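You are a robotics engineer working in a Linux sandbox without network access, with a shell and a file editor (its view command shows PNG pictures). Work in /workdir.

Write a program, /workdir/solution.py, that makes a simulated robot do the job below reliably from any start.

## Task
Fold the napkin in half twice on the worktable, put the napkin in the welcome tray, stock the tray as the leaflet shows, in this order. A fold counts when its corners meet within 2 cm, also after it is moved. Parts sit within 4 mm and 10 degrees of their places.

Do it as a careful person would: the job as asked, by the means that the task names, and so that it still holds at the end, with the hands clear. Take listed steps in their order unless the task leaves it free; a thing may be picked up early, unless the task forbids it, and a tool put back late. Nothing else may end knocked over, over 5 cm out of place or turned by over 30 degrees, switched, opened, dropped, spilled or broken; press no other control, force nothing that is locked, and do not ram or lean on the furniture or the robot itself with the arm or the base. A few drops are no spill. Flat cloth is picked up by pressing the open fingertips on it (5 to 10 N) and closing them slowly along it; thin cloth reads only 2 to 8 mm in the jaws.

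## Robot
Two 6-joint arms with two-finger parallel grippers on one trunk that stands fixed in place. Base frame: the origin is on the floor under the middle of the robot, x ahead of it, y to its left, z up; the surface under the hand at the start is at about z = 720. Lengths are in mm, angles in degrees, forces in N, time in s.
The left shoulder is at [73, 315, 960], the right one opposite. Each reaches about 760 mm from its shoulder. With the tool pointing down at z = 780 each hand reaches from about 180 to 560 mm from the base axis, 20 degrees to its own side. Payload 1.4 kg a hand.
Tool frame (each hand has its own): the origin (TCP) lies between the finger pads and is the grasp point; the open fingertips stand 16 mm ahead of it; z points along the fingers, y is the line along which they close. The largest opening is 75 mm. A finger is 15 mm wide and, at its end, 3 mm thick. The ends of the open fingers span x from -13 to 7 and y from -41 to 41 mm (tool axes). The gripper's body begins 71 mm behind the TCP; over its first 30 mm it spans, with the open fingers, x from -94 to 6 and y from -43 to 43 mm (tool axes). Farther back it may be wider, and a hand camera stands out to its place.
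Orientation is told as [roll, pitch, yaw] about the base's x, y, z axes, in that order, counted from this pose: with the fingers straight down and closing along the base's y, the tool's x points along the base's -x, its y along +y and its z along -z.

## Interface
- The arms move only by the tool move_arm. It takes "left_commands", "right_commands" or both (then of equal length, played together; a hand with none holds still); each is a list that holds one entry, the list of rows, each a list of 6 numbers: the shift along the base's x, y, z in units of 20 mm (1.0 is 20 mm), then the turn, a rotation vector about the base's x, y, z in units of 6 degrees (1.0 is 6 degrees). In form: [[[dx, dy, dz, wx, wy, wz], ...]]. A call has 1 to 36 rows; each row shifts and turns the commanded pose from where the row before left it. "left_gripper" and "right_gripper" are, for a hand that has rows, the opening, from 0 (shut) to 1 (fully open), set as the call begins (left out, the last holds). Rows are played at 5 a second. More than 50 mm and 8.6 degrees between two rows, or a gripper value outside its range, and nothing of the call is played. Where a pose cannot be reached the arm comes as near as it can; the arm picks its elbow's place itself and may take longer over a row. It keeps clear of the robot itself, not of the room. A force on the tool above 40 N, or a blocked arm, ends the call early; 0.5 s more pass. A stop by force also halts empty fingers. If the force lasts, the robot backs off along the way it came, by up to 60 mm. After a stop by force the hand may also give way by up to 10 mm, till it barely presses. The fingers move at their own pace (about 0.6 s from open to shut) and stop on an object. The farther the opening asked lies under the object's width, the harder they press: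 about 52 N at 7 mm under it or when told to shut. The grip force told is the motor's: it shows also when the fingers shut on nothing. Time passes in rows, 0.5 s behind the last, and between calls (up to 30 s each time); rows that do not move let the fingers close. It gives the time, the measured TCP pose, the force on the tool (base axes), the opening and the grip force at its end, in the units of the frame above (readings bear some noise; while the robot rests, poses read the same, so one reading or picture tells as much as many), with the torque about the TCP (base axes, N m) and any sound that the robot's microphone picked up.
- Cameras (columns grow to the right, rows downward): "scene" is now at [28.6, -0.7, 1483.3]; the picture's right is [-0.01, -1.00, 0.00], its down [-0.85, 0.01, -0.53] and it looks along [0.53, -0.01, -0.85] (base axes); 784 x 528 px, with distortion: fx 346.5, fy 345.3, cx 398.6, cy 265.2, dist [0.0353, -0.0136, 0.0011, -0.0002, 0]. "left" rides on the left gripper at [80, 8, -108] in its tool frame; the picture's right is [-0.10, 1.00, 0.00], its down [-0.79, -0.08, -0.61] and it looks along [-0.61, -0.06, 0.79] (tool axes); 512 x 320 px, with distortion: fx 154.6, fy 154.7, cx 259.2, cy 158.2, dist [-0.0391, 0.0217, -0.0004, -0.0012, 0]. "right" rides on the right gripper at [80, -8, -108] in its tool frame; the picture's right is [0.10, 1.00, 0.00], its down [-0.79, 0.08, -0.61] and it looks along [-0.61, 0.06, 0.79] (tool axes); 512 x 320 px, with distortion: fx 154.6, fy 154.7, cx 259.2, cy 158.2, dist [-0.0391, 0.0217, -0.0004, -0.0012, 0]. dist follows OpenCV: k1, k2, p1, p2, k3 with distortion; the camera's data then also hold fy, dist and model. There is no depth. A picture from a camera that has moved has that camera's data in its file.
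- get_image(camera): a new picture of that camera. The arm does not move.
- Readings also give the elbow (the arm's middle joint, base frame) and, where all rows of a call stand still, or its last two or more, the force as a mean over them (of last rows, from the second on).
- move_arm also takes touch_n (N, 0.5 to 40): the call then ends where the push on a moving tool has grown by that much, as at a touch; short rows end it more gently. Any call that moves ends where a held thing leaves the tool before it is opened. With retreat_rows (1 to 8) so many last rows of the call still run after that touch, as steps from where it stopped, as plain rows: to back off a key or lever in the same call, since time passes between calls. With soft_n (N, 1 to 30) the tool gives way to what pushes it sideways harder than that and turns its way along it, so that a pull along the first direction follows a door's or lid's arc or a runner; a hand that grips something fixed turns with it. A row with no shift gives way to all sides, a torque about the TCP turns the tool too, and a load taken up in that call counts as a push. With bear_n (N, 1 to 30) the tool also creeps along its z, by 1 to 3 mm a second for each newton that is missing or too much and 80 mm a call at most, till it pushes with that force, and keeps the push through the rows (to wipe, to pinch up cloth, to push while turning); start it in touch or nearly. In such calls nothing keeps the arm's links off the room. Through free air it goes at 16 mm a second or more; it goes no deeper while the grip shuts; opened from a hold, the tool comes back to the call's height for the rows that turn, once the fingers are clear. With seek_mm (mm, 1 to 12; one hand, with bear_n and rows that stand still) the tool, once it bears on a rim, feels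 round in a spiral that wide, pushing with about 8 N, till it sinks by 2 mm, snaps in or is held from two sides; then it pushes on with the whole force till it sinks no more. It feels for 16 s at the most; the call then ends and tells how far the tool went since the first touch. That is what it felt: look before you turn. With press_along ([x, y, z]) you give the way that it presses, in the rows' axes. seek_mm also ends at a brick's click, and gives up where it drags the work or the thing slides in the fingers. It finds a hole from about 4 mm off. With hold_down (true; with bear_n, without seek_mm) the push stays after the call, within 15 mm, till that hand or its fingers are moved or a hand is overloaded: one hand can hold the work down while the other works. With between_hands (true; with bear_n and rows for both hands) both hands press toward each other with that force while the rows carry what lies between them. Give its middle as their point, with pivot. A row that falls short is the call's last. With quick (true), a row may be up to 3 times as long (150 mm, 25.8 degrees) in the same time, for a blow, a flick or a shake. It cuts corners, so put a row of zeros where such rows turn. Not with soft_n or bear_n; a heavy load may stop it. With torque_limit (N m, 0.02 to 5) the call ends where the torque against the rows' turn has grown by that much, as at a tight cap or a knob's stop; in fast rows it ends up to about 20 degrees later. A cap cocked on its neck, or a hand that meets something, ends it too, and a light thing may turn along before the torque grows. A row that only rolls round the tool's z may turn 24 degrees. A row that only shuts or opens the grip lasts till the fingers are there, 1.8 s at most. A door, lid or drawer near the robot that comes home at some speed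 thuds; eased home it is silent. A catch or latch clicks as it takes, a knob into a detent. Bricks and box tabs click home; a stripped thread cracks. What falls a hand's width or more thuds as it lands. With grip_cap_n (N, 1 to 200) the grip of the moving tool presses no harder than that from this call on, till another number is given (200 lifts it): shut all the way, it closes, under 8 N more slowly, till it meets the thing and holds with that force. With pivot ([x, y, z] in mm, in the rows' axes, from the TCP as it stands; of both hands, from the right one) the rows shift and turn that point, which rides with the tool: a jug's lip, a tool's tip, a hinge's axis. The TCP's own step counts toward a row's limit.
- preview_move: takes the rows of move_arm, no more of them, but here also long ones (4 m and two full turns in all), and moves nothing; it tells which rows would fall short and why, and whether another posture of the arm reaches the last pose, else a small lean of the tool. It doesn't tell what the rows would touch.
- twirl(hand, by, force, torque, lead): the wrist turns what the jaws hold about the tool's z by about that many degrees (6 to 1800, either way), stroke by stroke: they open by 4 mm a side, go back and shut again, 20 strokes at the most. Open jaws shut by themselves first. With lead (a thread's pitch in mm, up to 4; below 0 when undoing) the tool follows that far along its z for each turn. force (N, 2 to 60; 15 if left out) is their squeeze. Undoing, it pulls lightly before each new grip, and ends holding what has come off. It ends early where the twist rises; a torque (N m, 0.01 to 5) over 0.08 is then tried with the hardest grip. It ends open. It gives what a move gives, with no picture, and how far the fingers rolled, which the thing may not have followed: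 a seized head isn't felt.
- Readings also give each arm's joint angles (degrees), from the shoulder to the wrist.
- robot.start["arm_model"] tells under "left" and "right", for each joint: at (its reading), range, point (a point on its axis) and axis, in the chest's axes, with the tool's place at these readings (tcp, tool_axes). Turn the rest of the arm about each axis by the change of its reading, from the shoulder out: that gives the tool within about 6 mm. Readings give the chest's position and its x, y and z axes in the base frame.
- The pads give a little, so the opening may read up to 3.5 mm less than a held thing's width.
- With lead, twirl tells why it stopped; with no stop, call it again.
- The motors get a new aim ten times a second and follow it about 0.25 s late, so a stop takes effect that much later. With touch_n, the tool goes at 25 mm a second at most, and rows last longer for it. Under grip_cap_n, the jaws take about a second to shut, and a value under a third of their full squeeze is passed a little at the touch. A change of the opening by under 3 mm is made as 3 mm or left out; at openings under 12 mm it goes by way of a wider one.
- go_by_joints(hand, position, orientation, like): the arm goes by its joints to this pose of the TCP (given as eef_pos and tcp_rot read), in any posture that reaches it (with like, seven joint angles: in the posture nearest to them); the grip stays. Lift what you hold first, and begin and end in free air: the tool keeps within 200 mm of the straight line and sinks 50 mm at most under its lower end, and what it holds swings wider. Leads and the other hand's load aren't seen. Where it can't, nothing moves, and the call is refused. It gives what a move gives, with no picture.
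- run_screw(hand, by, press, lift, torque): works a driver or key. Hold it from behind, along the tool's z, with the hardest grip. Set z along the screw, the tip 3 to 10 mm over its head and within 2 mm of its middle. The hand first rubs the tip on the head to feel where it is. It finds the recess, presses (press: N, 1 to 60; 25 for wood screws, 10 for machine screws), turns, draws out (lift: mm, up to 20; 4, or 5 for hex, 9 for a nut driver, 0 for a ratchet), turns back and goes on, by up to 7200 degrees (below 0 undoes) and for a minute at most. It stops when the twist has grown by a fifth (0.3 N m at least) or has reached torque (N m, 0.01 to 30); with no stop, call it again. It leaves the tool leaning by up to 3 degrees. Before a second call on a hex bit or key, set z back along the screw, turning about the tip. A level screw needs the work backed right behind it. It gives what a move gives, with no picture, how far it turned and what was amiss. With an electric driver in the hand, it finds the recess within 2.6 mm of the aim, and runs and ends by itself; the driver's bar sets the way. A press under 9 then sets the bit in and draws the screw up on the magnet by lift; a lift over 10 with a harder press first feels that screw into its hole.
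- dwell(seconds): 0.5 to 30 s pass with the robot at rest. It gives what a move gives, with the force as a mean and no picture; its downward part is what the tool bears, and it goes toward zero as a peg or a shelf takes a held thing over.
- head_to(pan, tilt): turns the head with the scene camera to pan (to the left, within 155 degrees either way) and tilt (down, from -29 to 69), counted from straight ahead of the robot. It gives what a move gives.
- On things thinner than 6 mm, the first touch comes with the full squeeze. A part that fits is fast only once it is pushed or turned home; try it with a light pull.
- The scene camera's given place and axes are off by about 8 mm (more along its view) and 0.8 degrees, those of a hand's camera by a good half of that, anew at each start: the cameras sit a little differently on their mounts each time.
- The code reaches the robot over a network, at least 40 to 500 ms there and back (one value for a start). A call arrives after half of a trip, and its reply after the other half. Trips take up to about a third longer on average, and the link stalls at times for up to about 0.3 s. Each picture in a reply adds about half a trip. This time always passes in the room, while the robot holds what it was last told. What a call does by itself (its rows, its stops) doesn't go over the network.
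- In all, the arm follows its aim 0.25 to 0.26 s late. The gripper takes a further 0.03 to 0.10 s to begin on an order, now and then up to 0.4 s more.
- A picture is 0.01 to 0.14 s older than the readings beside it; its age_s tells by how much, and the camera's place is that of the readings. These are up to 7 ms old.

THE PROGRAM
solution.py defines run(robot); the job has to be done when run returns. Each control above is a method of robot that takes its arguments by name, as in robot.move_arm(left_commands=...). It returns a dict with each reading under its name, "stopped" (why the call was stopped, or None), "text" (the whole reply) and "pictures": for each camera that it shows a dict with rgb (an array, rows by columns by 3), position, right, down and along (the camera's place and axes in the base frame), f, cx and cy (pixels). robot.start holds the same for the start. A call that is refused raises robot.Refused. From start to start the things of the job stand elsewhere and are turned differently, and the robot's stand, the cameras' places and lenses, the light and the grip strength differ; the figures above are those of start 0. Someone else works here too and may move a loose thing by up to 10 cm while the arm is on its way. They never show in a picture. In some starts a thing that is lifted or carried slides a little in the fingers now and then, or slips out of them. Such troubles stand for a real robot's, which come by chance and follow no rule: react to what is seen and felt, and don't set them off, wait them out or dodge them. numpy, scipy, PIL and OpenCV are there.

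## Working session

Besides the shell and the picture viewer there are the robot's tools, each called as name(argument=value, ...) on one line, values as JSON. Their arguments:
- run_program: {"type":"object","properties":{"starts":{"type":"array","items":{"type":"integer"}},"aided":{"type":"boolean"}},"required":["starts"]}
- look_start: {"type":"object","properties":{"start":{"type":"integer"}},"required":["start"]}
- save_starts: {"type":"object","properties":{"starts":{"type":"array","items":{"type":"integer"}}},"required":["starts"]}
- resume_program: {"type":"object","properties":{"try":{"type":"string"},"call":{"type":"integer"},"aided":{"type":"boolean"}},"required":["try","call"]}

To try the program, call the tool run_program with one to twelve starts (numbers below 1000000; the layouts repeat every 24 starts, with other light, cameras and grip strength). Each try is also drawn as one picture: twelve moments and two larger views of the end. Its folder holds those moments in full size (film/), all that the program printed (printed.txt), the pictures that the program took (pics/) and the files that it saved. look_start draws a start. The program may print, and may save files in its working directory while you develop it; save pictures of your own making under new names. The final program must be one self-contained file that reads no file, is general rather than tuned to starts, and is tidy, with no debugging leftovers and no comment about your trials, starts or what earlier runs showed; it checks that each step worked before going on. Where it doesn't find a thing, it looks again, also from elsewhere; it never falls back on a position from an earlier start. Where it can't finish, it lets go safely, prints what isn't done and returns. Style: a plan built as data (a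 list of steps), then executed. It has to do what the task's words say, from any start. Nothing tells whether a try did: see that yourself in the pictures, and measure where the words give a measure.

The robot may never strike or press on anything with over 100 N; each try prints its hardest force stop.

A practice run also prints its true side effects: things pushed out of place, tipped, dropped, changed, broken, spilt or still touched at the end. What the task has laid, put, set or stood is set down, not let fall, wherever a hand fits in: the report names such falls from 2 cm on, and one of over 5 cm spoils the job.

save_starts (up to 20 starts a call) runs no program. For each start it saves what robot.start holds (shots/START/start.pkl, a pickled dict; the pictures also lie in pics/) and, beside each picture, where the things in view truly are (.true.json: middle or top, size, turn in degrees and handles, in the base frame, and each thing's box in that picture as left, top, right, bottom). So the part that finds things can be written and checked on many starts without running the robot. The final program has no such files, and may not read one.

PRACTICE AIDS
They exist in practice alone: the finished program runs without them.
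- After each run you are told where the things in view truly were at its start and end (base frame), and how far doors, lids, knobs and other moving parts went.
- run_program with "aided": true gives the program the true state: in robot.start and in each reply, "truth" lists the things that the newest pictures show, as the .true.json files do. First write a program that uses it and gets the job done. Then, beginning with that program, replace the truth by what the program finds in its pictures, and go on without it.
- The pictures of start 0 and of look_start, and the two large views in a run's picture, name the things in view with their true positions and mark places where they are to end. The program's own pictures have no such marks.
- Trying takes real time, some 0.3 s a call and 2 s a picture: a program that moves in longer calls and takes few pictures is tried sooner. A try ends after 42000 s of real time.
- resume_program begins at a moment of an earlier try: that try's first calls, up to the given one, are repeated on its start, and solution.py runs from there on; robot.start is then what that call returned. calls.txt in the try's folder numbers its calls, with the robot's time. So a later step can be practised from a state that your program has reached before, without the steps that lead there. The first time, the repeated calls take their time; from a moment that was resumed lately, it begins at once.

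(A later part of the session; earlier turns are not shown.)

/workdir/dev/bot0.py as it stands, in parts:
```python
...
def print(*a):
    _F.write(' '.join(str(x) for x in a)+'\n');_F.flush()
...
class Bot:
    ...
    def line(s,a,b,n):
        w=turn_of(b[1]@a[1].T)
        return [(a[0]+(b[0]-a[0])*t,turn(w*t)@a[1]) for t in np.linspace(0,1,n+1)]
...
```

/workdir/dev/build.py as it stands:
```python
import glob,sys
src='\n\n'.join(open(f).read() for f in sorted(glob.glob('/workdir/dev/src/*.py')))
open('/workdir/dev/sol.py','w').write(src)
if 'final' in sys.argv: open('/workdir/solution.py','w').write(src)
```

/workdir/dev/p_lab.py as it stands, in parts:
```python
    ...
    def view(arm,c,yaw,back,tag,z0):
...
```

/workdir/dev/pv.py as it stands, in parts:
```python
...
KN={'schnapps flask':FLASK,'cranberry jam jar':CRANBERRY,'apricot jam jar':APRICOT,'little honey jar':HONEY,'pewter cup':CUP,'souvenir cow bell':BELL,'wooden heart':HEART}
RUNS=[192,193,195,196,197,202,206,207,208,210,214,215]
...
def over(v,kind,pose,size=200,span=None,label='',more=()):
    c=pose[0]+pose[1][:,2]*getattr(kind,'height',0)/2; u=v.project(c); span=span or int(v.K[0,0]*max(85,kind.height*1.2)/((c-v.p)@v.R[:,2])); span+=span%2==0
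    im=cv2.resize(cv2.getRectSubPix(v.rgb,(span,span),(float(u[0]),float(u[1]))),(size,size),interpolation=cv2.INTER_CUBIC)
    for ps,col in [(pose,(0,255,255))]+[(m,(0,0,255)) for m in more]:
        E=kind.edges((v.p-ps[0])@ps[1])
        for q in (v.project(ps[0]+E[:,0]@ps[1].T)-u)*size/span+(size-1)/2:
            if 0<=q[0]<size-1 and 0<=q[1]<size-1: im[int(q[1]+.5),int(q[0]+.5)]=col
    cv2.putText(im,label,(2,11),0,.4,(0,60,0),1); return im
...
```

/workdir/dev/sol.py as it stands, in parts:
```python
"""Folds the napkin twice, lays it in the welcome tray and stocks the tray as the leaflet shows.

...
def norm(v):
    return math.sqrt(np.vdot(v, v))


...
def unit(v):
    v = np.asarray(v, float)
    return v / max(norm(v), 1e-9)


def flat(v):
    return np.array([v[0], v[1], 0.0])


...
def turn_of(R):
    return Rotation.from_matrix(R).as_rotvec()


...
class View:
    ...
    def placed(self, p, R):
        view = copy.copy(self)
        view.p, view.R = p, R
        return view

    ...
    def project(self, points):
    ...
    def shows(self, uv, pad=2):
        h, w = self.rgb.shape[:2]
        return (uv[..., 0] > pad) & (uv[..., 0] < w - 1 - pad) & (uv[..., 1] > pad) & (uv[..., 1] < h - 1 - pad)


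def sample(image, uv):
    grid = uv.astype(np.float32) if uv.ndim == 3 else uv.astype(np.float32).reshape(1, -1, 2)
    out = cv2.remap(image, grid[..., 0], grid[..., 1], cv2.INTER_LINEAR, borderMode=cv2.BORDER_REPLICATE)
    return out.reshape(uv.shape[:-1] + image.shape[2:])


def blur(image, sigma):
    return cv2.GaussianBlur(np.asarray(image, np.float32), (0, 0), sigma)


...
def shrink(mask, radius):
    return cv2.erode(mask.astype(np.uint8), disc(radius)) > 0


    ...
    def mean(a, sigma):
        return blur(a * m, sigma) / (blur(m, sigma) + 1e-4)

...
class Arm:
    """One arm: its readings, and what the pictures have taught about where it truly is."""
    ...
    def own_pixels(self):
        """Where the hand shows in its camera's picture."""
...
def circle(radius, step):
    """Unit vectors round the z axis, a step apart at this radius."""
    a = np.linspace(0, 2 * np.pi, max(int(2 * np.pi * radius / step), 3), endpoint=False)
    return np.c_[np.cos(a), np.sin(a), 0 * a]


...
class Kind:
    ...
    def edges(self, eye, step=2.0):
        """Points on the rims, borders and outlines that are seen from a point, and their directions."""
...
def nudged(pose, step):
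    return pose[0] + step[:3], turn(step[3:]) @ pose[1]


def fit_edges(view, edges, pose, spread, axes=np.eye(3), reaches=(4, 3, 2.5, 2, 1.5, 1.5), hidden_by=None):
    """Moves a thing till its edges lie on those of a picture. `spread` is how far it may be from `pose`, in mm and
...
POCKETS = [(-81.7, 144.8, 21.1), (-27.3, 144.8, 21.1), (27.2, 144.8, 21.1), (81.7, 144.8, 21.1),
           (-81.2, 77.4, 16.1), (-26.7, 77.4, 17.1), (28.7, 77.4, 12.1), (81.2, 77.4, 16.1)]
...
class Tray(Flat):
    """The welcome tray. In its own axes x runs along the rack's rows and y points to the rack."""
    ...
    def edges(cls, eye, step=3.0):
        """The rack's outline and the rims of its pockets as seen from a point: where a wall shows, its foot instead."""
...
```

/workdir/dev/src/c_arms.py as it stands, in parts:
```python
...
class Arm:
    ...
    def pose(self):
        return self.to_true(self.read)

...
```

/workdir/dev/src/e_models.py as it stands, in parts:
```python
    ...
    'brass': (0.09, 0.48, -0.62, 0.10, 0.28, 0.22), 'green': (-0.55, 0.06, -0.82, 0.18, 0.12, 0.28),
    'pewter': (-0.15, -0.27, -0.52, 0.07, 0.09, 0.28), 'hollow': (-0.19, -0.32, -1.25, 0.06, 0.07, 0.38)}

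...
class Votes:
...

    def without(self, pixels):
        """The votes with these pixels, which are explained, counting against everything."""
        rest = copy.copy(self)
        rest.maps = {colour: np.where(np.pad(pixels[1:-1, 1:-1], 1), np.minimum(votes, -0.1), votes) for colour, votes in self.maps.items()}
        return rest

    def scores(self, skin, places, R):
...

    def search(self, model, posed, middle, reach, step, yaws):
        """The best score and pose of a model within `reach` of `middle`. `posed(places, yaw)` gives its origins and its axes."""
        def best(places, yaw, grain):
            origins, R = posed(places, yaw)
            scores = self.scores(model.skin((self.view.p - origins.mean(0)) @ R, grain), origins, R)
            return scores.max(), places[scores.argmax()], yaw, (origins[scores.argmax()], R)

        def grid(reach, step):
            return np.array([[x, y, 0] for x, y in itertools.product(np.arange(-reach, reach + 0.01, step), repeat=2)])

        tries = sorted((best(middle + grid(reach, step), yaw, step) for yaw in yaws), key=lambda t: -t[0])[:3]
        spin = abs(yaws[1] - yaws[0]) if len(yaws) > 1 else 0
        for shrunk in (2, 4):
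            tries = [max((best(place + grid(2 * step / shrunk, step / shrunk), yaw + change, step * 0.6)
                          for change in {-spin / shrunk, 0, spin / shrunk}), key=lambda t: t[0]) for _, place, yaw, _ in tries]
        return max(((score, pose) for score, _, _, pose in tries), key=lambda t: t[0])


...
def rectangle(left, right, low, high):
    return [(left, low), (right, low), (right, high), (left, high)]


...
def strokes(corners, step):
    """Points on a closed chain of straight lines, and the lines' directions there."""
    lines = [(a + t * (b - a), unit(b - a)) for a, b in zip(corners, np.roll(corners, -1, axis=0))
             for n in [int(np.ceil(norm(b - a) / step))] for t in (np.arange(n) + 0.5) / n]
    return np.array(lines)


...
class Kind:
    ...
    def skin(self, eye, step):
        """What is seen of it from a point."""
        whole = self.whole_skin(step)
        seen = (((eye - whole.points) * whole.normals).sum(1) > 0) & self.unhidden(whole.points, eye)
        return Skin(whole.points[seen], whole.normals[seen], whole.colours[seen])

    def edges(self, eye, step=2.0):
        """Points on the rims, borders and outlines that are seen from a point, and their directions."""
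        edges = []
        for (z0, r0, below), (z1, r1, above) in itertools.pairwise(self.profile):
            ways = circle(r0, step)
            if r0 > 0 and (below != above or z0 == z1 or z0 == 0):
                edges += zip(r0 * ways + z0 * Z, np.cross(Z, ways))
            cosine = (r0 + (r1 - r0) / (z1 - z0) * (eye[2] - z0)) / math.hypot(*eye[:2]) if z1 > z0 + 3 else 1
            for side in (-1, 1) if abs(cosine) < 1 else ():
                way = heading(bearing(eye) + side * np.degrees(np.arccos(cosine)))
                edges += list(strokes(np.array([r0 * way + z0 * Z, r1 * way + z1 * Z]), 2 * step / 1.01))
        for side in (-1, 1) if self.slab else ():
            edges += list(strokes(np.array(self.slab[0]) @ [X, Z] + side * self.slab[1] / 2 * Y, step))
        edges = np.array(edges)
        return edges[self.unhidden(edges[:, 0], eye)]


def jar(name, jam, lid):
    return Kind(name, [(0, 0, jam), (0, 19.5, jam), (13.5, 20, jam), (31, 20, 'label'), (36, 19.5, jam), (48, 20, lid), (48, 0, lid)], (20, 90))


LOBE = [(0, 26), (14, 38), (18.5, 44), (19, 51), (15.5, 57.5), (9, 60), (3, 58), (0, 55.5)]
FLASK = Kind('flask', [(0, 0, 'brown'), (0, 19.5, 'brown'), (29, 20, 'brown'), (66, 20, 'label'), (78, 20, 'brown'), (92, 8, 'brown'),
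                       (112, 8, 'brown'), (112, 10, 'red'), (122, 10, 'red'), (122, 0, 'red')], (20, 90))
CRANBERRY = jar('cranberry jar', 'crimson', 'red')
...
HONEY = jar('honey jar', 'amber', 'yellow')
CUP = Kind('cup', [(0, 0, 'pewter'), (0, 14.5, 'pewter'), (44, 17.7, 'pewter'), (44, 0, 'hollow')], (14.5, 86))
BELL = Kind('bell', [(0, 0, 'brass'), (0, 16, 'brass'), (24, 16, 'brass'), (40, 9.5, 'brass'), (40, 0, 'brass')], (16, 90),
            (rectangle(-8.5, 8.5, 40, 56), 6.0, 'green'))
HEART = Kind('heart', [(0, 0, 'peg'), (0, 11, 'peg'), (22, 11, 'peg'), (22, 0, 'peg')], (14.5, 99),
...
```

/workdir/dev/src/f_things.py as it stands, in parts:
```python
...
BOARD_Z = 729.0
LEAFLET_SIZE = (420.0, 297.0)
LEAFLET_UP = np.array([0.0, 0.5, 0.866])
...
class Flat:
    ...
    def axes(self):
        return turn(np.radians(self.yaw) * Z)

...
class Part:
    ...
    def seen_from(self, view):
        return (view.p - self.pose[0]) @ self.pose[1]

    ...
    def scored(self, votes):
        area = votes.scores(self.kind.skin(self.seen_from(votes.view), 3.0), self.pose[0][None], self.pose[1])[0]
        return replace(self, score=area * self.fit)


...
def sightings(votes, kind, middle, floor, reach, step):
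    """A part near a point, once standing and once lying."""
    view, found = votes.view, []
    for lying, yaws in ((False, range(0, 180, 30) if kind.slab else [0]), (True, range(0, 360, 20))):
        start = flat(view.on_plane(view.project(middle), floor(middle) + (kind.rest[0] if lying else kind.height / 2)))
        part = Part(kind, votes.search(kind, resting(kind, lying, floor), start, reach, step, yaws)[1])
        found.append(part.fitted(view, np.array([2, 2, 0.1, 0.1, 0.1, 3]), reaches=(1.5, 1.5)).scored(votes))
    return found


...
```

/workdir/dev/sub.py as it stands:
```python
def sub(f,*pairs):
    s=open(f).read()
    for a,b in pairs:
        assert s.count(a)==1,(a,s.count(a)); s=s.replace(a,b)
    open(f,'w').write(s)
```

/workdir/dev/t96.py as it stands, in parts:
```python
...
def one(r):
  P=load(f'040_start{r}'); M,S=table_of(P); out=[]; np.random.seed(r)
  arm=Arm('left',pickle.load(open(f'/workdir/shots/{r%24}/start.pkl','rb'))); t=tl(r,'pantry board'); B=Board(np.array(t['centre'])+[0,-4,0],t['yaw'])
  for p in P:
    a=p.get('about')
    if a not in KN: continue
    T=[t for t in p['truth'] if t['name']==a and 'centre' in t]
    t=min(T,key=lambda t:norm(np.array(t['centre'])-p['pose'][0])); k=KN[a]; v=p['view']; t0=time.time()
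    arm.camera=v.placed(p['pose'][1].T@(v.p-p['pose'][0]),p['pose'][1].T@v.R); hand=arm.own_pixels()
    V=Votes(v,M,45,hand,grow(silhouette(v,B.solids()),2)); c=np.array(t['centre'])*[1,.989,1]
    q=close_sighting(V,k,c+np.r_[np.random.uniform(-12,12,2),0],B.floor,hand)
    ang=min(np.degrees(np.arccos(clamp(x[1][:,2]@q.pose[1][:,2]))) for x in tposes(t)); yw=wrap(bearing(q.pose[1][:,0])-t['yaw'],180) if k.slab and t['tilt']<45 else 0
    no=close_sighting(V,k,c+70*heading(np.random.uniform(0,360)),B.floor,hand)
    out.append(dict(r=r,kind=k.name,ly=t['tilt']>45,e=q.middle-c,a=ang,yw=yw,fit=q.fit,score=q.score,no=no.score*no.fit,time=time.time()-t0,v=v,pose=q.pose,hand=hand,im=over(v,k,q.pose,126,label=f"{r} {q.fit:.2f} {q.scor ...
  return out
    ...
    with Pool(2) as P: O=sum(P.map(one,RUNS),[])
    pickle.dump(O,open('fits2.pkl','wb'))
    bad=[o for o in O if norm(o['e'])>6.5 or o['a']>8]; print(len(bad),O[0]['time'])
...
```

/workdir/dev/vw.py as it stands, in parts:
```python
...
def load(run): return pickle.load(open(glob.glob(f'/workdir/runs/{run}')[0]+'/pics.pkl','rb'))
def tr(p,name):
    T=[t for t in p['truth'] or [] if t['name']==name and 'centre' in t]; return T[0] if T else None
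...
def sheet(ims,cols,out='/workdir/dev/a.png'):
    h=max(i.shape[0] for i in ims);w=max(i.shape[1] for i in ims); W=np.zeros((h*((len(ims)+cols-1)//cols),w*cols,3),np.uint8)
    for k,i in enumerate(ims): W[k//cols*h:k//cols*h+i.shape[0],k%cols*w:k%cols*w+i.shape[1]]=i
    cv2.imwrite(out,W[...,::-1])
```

View /workdir/dev/a.png

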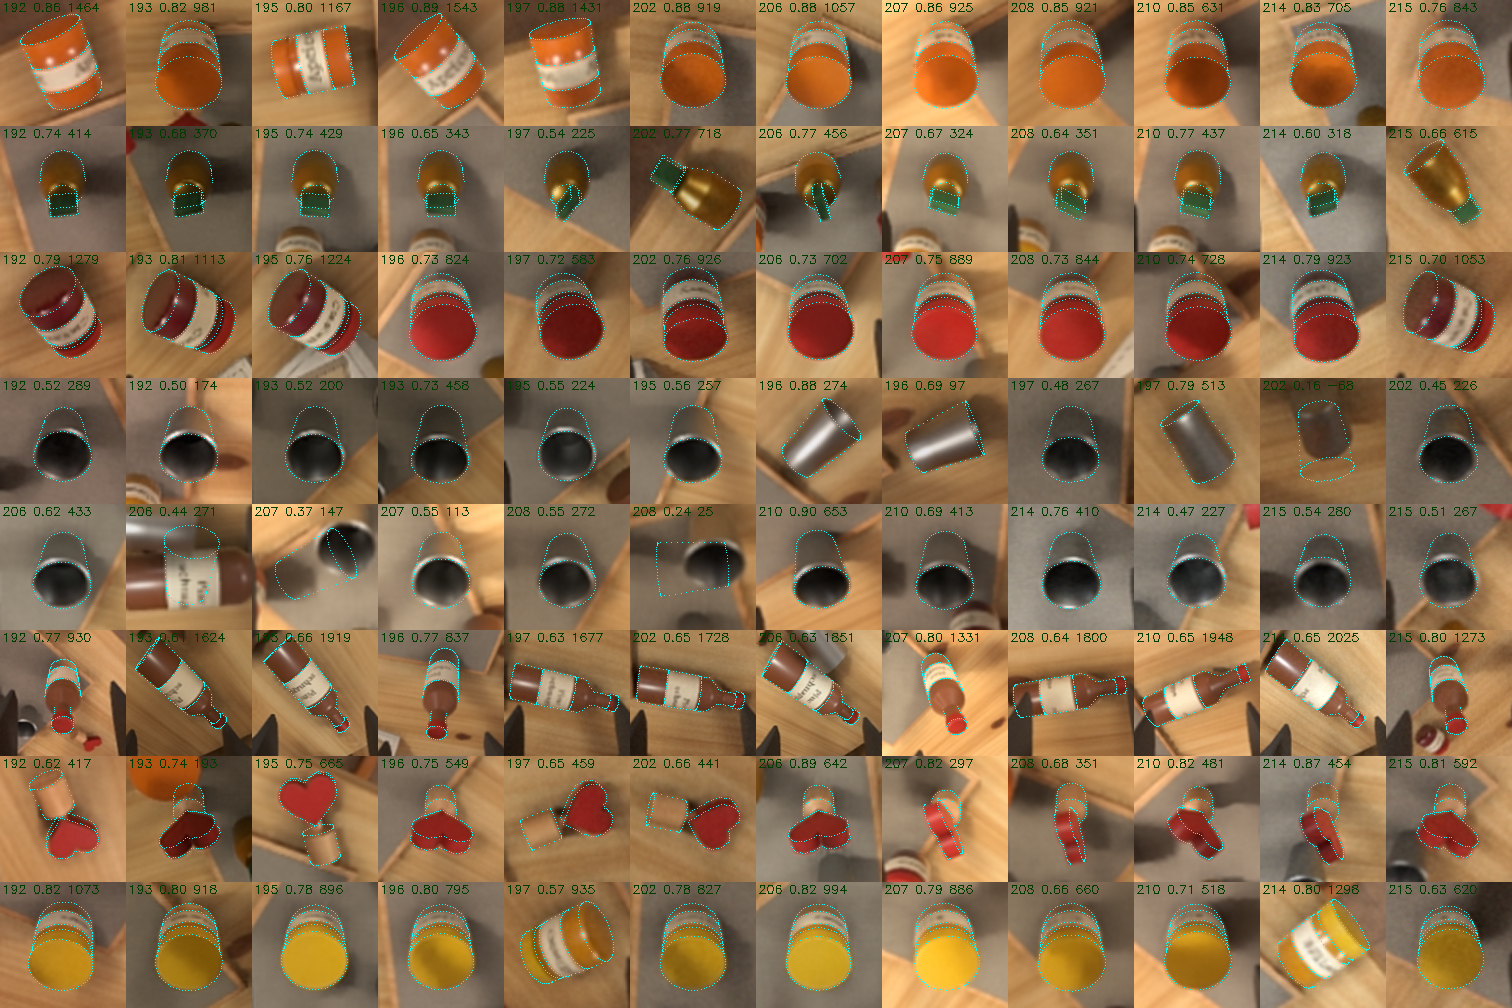

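```bash
cd /workdir/dev; cat >> pv.py <<'E'
def fixv(v):
    c=np.array([430,-20,720.]); return v.placed(c+(v.p-c)*1.0115,v.R)
def load40(r):
    P=load(f'040_start{r}')
    for p in P:
        if 'pose' in p: p['pose']=(p['pose'][0]+fixv(p['view']).p-p['view'].p,p['pose'][1])
        p['view']=fixv(p['view'])
    return P
E
cat > t97.py <<'E'
"""edge residuals by edge group, in mm (outward/upward positive)"""
from pv import *
O=pickle.load(open('fits2.pkl','rb')); KK={k.name:k for k in KN.values()}
def strength(v,k,pose,hand):
    E=k.edges((v.p-pose[0])@pose[1],1.5); P=pose[0]+E[:,0]@pose[1].T; uv=v.project(P); al=v.project(P+E[:,1]@pose[1].T)-uv; L=np.linalg.norm(al,axis=1); n=al[:,::-1]*[1,-1]/L[:,None]
    im=blur(v.rgb,.6); a,b=sample(im,uv+.5*n),sample(im,uv-.5*n); s=a-b; s=np.linalg.norm(s-.6*s.mean(-1,keepdims=True),axis=-1)/np.sqrt((a+b).mean(-1)/2+20)
    return (np.sqrt(s)*L).sum()/L.sum()
import copy
def variants(k):
    for i,(z,r,c) in enumerate(k.profile):
        if r>0:
            same=[j for j,(z2,_,_) in enumerate(k.profile) if z2==z]
            yield f'r{i}({z},{r})',lambda d,i=i:replace(k,profile=[(z,r+d*(j==i),c) for j,(z,r,c) in enumerate(k.profile)])
            if z>0 and i==same[0]: yield f'z{i}({z})',lambda d,same=same:replace(k,profile=[(z+d*(j in same),r,c) for j,(z,r,c) in enumerate(k.profile)])
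    if k.slab:
        o,t,c=k.slab
        yield 'thick',lambda d:replace(k,slab=(o,t+2*d,c))
        yield 'wide',lambda d:replace(k,slab=([(x*(1+d/max(q[0] for q in o)),z) for x,z in o],t,c))
        yield 'slabz',lambda d:replace(k,slab=([(x,z+d) for x,z in o],t,c))
for name in sys.argv[1:]:
    k=[KK[n] for n in KK if n.startswith(name)][0]; G=[]
    for o in O:
        if o['kind']==k.name and o['fit']>.44 and o['a']<25:
            v=fixv(o['v']); ps=(fixv(o['v'].placed(o['pose'][0],np.eye(3))).p,o['pose'][1])
            ps,f=fit_edges(v,k.edges((v.p-ps[0])@ps[1]),ps,np.array([3,3,1.5,2,2,3]),reaches=(2,1.5,1.5)); G.append((v,ps,o['hand'],o['ly']))
    print(k.name,len(G),'foot z',[np.mean([ps[0][2] for v,ps,h,l in G if l==ly]).round(1) for ly in (0,1)],end=': ')
    for lab,f in variants(k):
        ds=np.arange(-2,2.1,.4); sc=[np.mean([strength(v,f(d),ps,h) for v,ps,h,_ in G]) for d in ds]; print(lab,f'{ds[np.argmax(sc)]:+.1f}({100*np.ptp(sc):.0f})',end=' ')
    print()
E
python t97.py flask cran apri honey cup bell heart 2>&1 | tail -8; cat > t98.py <<'E'
from pv import *
O=pickle.load(open('fits2.pkl','rb')); KK={k.name:k for k in KN.values()}
G=[o for o in O if o['kind']=='cup' and o['fit']>.44][:20:3]+[o for o in O if o['kind']=='bell'][4:8]+[o for o in O if o['kind']=='heart'][2:9:2]
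sheet([over(o['v'],KK[o['kind']],o['pose'],300,label=str(o['r'])) for o in G],5)
E
python t98.py
```

```text
flask 12 foot z [np.float64(728.1), np.float64(738.8)]: r1(0,19.5) -0.0(4) r2(29,20) -0.0(7) z2(29) -0.0(5) r3(66,20) -0.4(7) z3(66) -1.6(7) r4(78,20) -1.2(1) z4(78) +1.2(1) r5(92,8) +2.0(3) z5(92) +2.0(2) r6(112,8) +1.6(2) z6(112) +0.4(1) r7(112,10) -0.0(1) r8(122,10) -0.0(4) z8(122) -0.4(2) 
cranberry jar 12 foot z [np.float64(727.1), np.float64(738.1)]: r1(0,19.5) -0.4(6) r2(13.5,20) +0.4(7) z2(13.5) -0.0(4) r3(31,20) -0.0(10) z3(31) -0.0(4) r4(36,19.5) +2.0(4) z4(36) -2.0(0) r5(48,20) -0.0(10) z5(48) -0.0(4) 
apricot jar 12 foot z [np.float64(726.5), np.float64(737.0)]: r1(0,19.5) -0.4(4) r2(13.5,20) +0.4(5) z2(13.5) +0.4(3) r3(31,20) -0.0(6) z3(31) -0.0(3) r4(36,19.5) +0.4(2) z4(36) -0.0(0) r5(48,20) -0.0(9) z5(48) -0.0(5) 
honey jar 12 foot z [np.float64(727.1), np.float64(737.5)]: r1(0,19.5) -0.0(3) r2(13.5,20) +0.4(5) z2(13.5) -0.4(2) r3(31,20) -0.4(6) z3(31) +0.4(2) r4(36,19.5) +1.2(5) z4(36) -2.0(2) r5(48,20) -0.0(8) z5(48) -0.0(3) 
cup 20 foot z [np.float64(725.9), np.float64(732.3)]: r1(0,14.5) -0.4(9) r2(44,17.7) -0.4(36) z2(44) -0.0(10) 
bell 12 foot z [np.float64(728.1), np.float64(734.1)]: r1(0,16) -0.4(9) r2(24,16) -0.8(4) z2(24) -2.0(1) r3(40,9.5) -0.4(5) z3(40) +0.8(3) thick -0.0(10) wide -0.4(8) slabz -0.4(5) 
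heart 12 foot z [np.float64(728.9), np.float64(733.5)]: r1(0,11) -0.0(4) r2(22,11) +0.4(4) z2(22) -0.4(3) thick -0.0(12) wide -0.4(6) slabz -0.0(7) 
```

View /workdir/dev/a.png

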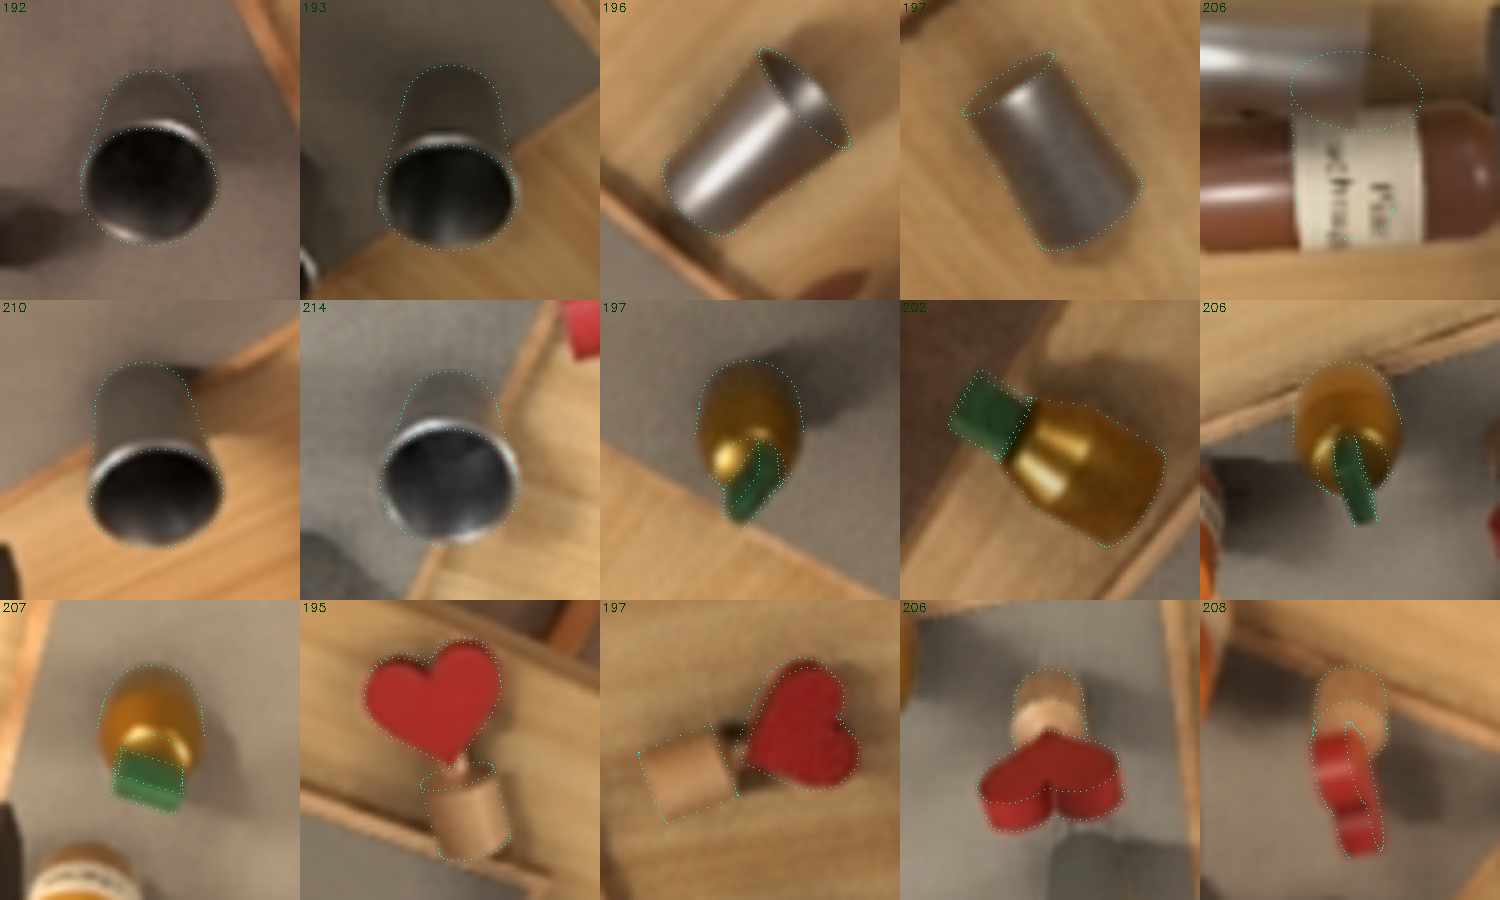

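```bash
cd /workdir/dev; python - <<'E'
from sub import sub
sub('src/e_models.py',
("(66, 20, 'label'), (78, 20, 'brown'), (92, 8, 'brown'),\n                       (112, 8, 'brown')","(64.5, 20, 'label'), (78, 19.7, 'brown'), (94, 9.3, 'brown'),\n                       (112, 9.3, 'brown')"),
("(0, 19.5, jam), (13.5, 20, jam), (31, 20, 'label'), (36, 19.5, jam)","(0, 19.3, jam), (13.5, 20, jam), (31, 20, 'label'), (36, 20, jam)"),
("(0, 14.5, 'pewter'), (44, 17.7, 'pewter'), (44, 0, 'hollow')], (14.5, 86))","(0, 14.3, 'pewter'), (44, 17.9, 'pewter'), (44, 16.5, 'pewter'), (44, 0, 'hollow')], (14.5, 86))"),
("(0, 16, 'brass'), (24, 16, 'brass'), (40, 9.5, 'brass')","(0, 15.7, 'brass'), (24, 15.6, 'brass'), (40, 9.3, 'brass')"),
("rectangle(-8.5, 8.5, 40, 56)","rectangle(-8.2, 8.2, 40, 55.7)"),
("'pewter': (-0.15, -0.27, -0.52, 0.07, 0.09, 0.28)","'pewter': (-0.13, -0.23, -0.48, 0.08, 0.11, 0.30)"),
("""    def without(self""","""    @functools.cached_property
    def borders(self):
        \"\"\"For eight directions, how clearly the colour changes in that direction at each pixel.\"\"\"
        image = blur(self.view.rgb, 0.8)
        slopes = [(g - 0.6 * g.mean(-1, keepdims=True)) / np.sqrt(image.mean(-1, keepdims=True) + 20) for g in np.gradient(image, axis=(1, 0))]
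        sizes = np.array([np.linalg.norm(math.cos(a) * slopes[0] + math.sin(a) * slopes[1], axis=-1) for a in np.arange(8) * np.pi / 8])
        return (np.tanh(np.maximum(sizes - 0.7 * np.roll(sizes, 4, axis=0), 0) / 0.5) - 0.3).astype(np.float32) * self.counts

    def outlines(self, edges, places, R):
        \"\"\"How well edges, turned by `R`, fit at each of some places.\"\"\"
        a, b = (self.view.project(places.mean(0) + points @ R.T) for points in (edges[:, 0], edges[:, 0] + edges[:, 1]))
        ways = np.round(np.arctan2(*(b - a).T[::-1]) * 8 / np.pi + 4).astype(int) % 8
        uv, long = self.view.project(places[:, None] + edges[:, 0] @ R.T), np.linalg.norm(b - a, axis=1)
        return sum(sample(self.borders[way], uv[:, ways == way]) @ long[ways == way] for way in set(ways)) / np.percentile(long, 90)

    def without(self"""),
("def search(self, model, posed, middle, reach, step, yaws):","def search(self, model, posed, middle, reach, step, yaws, edge_width=0.0):"),
("""gives its origins and its axes.\"\"\"""","""gives its origins and its axes.

        Its edges count like strips `edge_width` wide.
        \"\"\""""),
("""            scores = self.scores(model.skin((self.view.p - origins.mean(0)) @ R, grain), origins, R)
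""","""            eye = (self.view.p - origins.mean(0)) @ R
            scores = self.scores(model.skin(eye, grain), origins, R)
            if edge_width:
                scores += edge_width * grain * self.outlines(model.edges(eye, grain), origins, R)
"""),
("edges += list(strokes(np.array([r0 * way + z0 * Z, r1 * way + z1 * Z]), 2 * step / 1.01))","""line = strokes(np.array([r0 * way + z0 * Z, r1 * way + z1 * Z]), step)
                edges += list(line[:len(line) // 2])"""))
sub('src/f_things.py',("start, reach, step, yaws)[1])","start, reach, step, yaws, EDGE_WIDTH)[1])"),("LEAFLET_SIZE = (420","EDGE_WIDTH = 6.0\nLEAFLET_SIZE = (420"),
("""        area = votes.scores(self.kind.skin(self.seen_from(votes.view), 3.0), self.pose[0][None], self.pose[1])[0]
        return replace(self, score=area * self.fit)""","""        eye, placed = self.seen_from(votes.view), (self.pose[0][None], self.pose[1])
        score = votes.scores(self.kind.skin(eye, 3.0), *placed) + 3.0 * EDGE_WIDTH * votes.outlines(self.kind.edges(eye, 3.0), *placed)
        return replace(self, score=score[0] * self.fit)"""))
sub('src/e_models.py',("""        return rest
""","""        rest.borders = np.where(shrink(pixels, 1), -0.3, self.borders).astype(np.float32)
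        return rest
"""))
E
python build.py; sed -i "s/P=load(f'040_start{r}')/P=load40(r)/; s/+\[0,-4,0\]//; s/\*\[1,.989,1\]/*1./" t96.py; OMP_NUM_THREADS=1 python t96.py; cp a.png b.png; OMP_NUM_THREADS=1 python t95.py
```

```text
7 0.66811203956604
197 apricot jar True [ 1.5 -0.4 -2.6] 19 0.95
202 cup True [ 1.3 -0.9 -0.7] 13 0.79
206 cup True [28.  16.5  3. ] 86 0.42
207 cup False [ 23.  -19.5  -4.1] 80 0.52
214 cranberry jar False [18.8 -2.5  2.2] 1 0.8
214 flask True [19.  -0.9  3.3] 1 0.78
215 apricot jar False [ 2.8  8.8 -0.2] 0 0.78
apricot jar 0 7 [ 1.7 -0.5 -1.6] [1.  0.8 0.6] ang [0.8 1.2] yaw [0. 0.] fit [84.6 85.3] sc [1350. 1578.] no -2
apricot jar 1 3 [ 0.9 -0.3 -2.1] [0.9 0.9 0.5] ang [1.3 2.4] yaw [0. 0.] fit [83.1 95.9] sc [1724. 2669.] no -13
bell 0 10 [ 1.1 -0.6 -0.5] [1.3 0.9 0.4] ang [2.1 2.8] yaw [1.3 4. ] fit [57.8 76.9] sc [357. 683.] no 25
bell 1 2 [ 0.6 -0.6 -0.5] [0.4 0.  0.7] ang [0.6 1. ] yaw [0. 0.] fit [73.7 74.3] sc [909. 946.] no -27
cranberry jar 0 7 [ 1.3 -0.8 -1.5] [1.  0.7 0.9] ang [0.9 1.7] yaw [0. 0.] fit [71.8 73.4] sc [1100. 1273.] no 11
cranberry jar 1 4 [ 2.1 -0.6 -1.5] [0.5 0.8 0.5] ang [2.8 4. ] yaw [0. 0.] fit [71.5 79.9] sc [1363. 1722.] no -2
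cup 0 18 [ 1.8 -0.8 -1.5] [1.2 1.  0.7] ang [1.8 2.8] yaw [0. 0.] fit [47.8 58.7] sc [242. 419.] no 186
cup 1 3 [ 0.1 -0.9 -0.6] [0.4 0.7 0.5] ang [6.1 6.6] yaw [0. 0.] fit [71.6 87.3] sc [399. 918.] no 162
flask 0 4 [-0.  -0.5 -0.8] [0.8 0.6 0.5] ang [0.9 1.2] yaw [0. 0.] fit [81.8 82.5] sc [1471. 1709.] no 1
flask 1 7 [ 1.7 -0.3 -1. ] [0.9 0.8 0.3] ang [0.9 1.1] yaw [0. 0.] fit [78.1 81.5] sc [2367. 2832.] no 242
heart 0 8 [ 1.3 -1.  -0.1] [1.3 1.1 0.1] ang [0.4 0.7] yaw [0.4 1.5] fit [68.7 78.7] sc [513. 851.] no 36
heart 1 4 [ 0.8 -0.4 -1. ] [0.5 0.5 0.7] ang [1.6 2.6] yaw [0. 0.] fit [60.9 65.2] sc [573. 664.] no 2
honey jar 0 10 [ 0.9 -0.5 -0.7] [1.  1.  0.6] ang [1.2 1.8] yaw [0. 0.] fit [68.6 80.9] sc [1057. 1582.] no 35
honey jar 1 2 [ 0.3 -0.7 -1.6] [1.  0.4 0.5] ang [2.1 3.4] yaw [0. 0.] fit [66.3 75.3] sc [1162. 1580.] no 81
480 4 6.632579565048218
206 14 cup [-195.7   72.8  -15. ] 86 0 True 399 0.34
230 14 cup [26.1 21.3  0. ] 63 86 True 223 0.5
662 14 cup [28.6 22.2  0. ] 64 86 True 157 0.5
734 14 cup [29.  20.6  0. ] 64 86 True 230 0.51
bell 0 52 [ 0.1 -0.2 -0.2] [1.2 1.  0. ] [0. 0.] [ 7.3 14.6] [734.4 876.3] sign 0.0
bell 1 8 [-1.5 -0.5 -0. ] [0.7 0.8 0. ] [1.2 5.5] [0. 0.] [762.3 870.1] sign 0.38
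apricot jar 0 40 [-0.9 -0.5 -0.3] [1.3 1.2 1.1] [ 0. 19.] [0. 0.] [ 256.3 1606.5] sign 0.0
apricot jar 1 20 [-1.1 -1.5  0.2] [1.3 1.1 0.4] [ 1.6 18.1] [0. 0.] [1362.2 1918.4] sign 0.5
cranberry jar 0 35 [-1.3 -0.5 -0. ] [1.2 0.8 0. ] [0. 0.] [0. 0.] [1638.8 1938.7] sign 0.0
cranberry jar 1 25 [-0.9 -0.6 -0. ] [1.5 0.8 0. ] [1.6 3.3] [0. 0.] [1470.2 2077.8] sign 0.28
heart 0 35 [-0.7 -0.4 -0. ] [1.4 0.6 0. ] [0. 0.] [ 1.7 14.6] [692.5 976.1] sign 0.0
heart 1 25 [-0.5 -1.2 -0.2] [1.  0.9 0. ] [0.8 2. ] [0. 0.] [ 833.9 1150.3] sign 0.48
honey jar 0 54 [-1.2 -0.6 -0. ] [1.3 0.8 0. ] [0. 0.] [0. 0.] [1454.6 2076.3] sign 0.0
honey jar 1 6 [-1.6 -1.5  0.2] [1.5 0.3 0.4] [0.9 3.4] [0. 0.] [1823.  2014.7] sign 0.83
flask 0 25 [-2.1 -0.7 -0. ] [1.5 1.3 0. ] [0. 0.] [0. 0.] [1877.7 2558.8] sign 0.0
flask 1 35 [-1.4 -1.8 -0. ] [1.2 0.5 0. ] [0.3 1.2] [0. 0.] [3217.7 3758.5] sign 0.69
cup 0 89 [ 0.1 -0.3 -0. ] [1.4 0.8 0. ] [0. 0.] [0. 0.] [667.9 916.3] sign 0.0
cup 1 27 [-1.7 -0.7  0. ] [1.4 1.  0. ] [ 4.2 19.2] [0. 0.] [ 638.6 1054.5] sign 0.7
```

```bash
cd /workdir/dev; cat > t99.py <<'E'
from pv import *
import sol
np.set_printoptions(precision=2,suppress=True)
V=[]
for r in RUNS:
    arm=Arm('right',pickle.load(open(f'/workdir/shots/{r%24}/start.pkl','rb')))
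    for p in load40(r):
        if p.get('about')!='tray': continue
        t=tr(p,'welcome tray'); v=p['view']; arm.camera=v.placed(p['pose'][1].T@(v.p-p['pose'][0]),p['pose'][1].T@v.R); hand=arm.own_pixels()
        ps=Tray(np.array(t['centre']),t['yaw']).pose; ps=(ps[0]+738*Z,ps[1]); E=Tray.edges((v.p-flat(ps[0]))@ps[1]); E[:,0,2]-=738
        q,f=fit_edges(v,E,ps,np.array([6,6,3,1,1,3]),reaches=(6,5,4,3,2,1.5,1.5),hidden_by=hand)
        V.append([v,q,hand,f]); print(r,round(f,2),(q[0]-ps[0]).round(1),np.degrees(turn_of(q[1]@ps[1].T)).round(1),end=' | ')
V=[x for x in V if x[3]>.6]; print(len(V))
# params: 8x(x,y,r), y0,y1, depth_pocket, depth_outer
def geo(a,eye):
    out=[]
    for i in range(8):
        w=circle(POCKETS[i][2],3.); c=flat(a[3*i:3*i+2]); r=a[3*i+2]; t=np.cross(Z,w); P=c+r*w
        out.append(np.stack([P,t,-w,0*w+[0,i,0]],1)); out.append(np.stack([P-a[26]*Z,t,-w,0*w+[1,i,0]],1))
    for (p0,p1,n) in (((-114,a[24]),(114,a[24]),38),((114,a[24]),(114,a[25]),22),((114,a[25]),(-114,a[25]),38),((-114,a[25]),(-114,a[24]),22)):
        p0,p1=flat(p0),flat(p1); t=unit(p1-p0); P=p0+(np.arange(n)+.5)[:,None]/n*(p1-p0); o=np.ones((n,1))
        out.append(np.stack([P,o*t,o*np.cross(t,Z),o*[0,8,0]],1))
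    return np.vstack(out)
a=np.r_[np.ravel(POCKETS),44,178,12.]
for it in range(4):
    obs=[]
    for v,q,hand,f in V:
        eye=(v.p-q[0])@q[1]; G=geo(a,eye); d=eye-G[:,0]; face=(d*G[:,2]).sum(1)/np.linalg.norm(d,axis=1); foot=G[:,3,0]==1
        up=G[:,0]+d*(-G[:,0,2]/d[:,2])[:,None]; idx=G[:,3,1].astype(int).clip(0,7); C=a[:24].reshape(8,3)[idx]
        use=np.where(foot,(face>.2)&(np.linalg.norm(up[:,:2]-C[:,:2],axis=1)<C[:,2]-2.5),face<0.)
        P=q[0]+G[:,0]@q[1].T; uv=v.project(P); al=v.project(P+G[:,1]@q[1].T)-uv; L=np.linalg.norm(al,axis=1); n=al[:,::-1]*[1,-1]/L[:,None]
        s=np.arange(-2.5,2.6,.1); col=sample(blur(v.rgb,.6),uv[:,None]+s[:,None]*n[:,None]); sl=np.gradient(col,.1,axis=1); sl=np.linalg.norm(sl-.6*sl.mean(-1,keepdims=True),axis=-1)
        sl=ndimage.gaussian_filter1d(sl,4,axis=1)/np.sqrt(col.mean((1,2))+20)[:,None]; k=sl.argmax(1)
        use&=v.shows(uv,4)&(sample(hand.astype('f4'),uv)<.5)&(k>3)&(k<len(s)-4)&(sl.max(1)>.25)&(L>.5)
        obs.append((use,(uv+s[k][:,None]*n)[use],n[use]))
    def res(x):
        G=geo(x[:27],None)[:,0]; return np.concatenate([((v.project(p+G[use]@R.T)-uv)*n).sum(1) for j,((v,q,_,_),(use,uv,n)) in enumerate(zip(V,obs)) for p,R in [nudged(q,x[27+6*j:33+6*j]*[1,1,1,.01,.01,.01])]]+[x[27:]/10])
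    S=least_squares(res,np.r_[a,np.zeros(6*len(V))],loss='soft_l1',f_scale=.3,max_nfev=6); a=S.x[:27]
    for j,x in enumerate(V): x[1]=nudged(x[1],S.x[27+6*j:33+6*j]*[1,1,1,.01,.01,.01])
print(a[:24].reshape(8,3).T,a[24:],np.median(abs(S.fun)),'z',np.percentile([x[1][0][2] for x in V],[16,50,84]))
E
python t99.py | cut -c1-1700
```

```text
192 0.97 [-2.  -4.8  2.1] [ 0.5 -0.6  1.2] | 192 0.89 [ 0.1 -2.1  1.1] [ 0.1 -0.2  0.5] | 192 0.9 [ 0.5 -2.9  1.1] [ 0.3 -0.4  0.7] | 193 0.97 [ 1.5 -0.4 -0. ] [-0.2  0.   0.3] | 193 0.96 [ 0.9 -1.9  0.8] [0.  0.1 0.4] | 193 0.83 [ 1.7 -0.8  0.1] [-0.2  0.1  0.2] | 195 0.99 [-0.3 -9.1  0.9] [-0.3  0.2  0. ] | 195 0.86 [-0.1  0.8 -0.3] [-0.2  0.   0.1] | 195 0.88 [0.4 0.8 0.2] [-0.  -0.8  0.4] | 196 0.13 [-3.6  1.3  3.7] [-0.9  0.2 -0.7] | 196 0.19 [-0.5 -0.9 -0.5] [ 0.3  0.3 -1.1] | 196 0.93 [-1.2 -0.9  3.5] [ 0.7 -0.3  0. ] | 197 0.97 [-0.8 -7.8 -0.3] [-0.1 -0.2  0. ] | 197 0.94 [-3.2 -6.6 -0. ] [-0.1 -0.1  0. ] | 197 0.9 [ 1.  -3.3 -1.4] [-0.1 -0.4 -0.2] | 202 0.9 [-1.9 -2.8  0.4] [0.  0.1 0.2] | 202 0.95 [-2.  -0.6  0.7] [0.1 0.1 0.1] | 202 0.96 [-1.1 -0.6 -0.5] [0.1 0.7 0.1] | 206 0.17 [-3.3 -4.3 -0.4] [ 0.5  0.6 -1.7] | 206 0.95 [-0.7  0.1 -0.1] [ 0.1 -0.1  0.4] | 206 0.93 [-0.1  1.1 -0.7] [ 0.2 -0.7  0.1] | 207 0.88 [ 0.7 -0.1  0.3] [ 0.2 -0.3 -0.1] | 207 0.9 [ 4.1  2.8 -6.4] [-0.4 -1.2 -0.2] | 207 0.88 [ 1.  -0.8 -0.8] [ 0.  -0.3 -0.2] | 208 0.97 [-0.7 -1.6 -2.2] [-0.9  0.9 -0. ] | 208 0.92 [ 0.5 -1.  -0.1] [-0.2 -0.3  0. ] | 208 0.98 [ 0.4 -1.3 -0.5] [-0.1  0.5 -0. ] | 210 0.88 [-0.7  2.8 -0. ] [ 0.3 -0.1 -0.1] | 210 0.98 [1.8 2.6 0. ] [-0.2 -1.  -0.2] | 210 0.84 [-0.6  0.4  1.4] [-0.8 -0.8 -0.5] | 214 0.97 [0.6 0.4 0.4] [0.1 0.2 0.5] | 214 0.98 [-0.4 -5.3  0.9] [0.  0.  0.4] | 214 0.95 [ 0.5 -0.3 -0.2] [-0.2  0.   0.1] | 215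 0.22 [-1.1 -2.3  0.6] [0.1 0.2 0.5] | 215 0.97 [-1.4  0.3  0.4] [ 0.  -0.1 -0.2] | 215 0.23 [ 1.7  2.5 -0.9] [-0.4 -0.2  0.2] | 31
[[-82.57 -27.53  27.49  82.55 -82.1  -27.03  29.    82.1 ]
 [145.29 145.27 145.29 145.29  77.2   77.22  77.18  77.24]
 [ 21.4   21.39  21.4   21.45  16.38  17.44  12.36  16.38]] [ 44.36 177.2   11.41] 0.10323866352462518 z [736.45 737.38 738.09]
```

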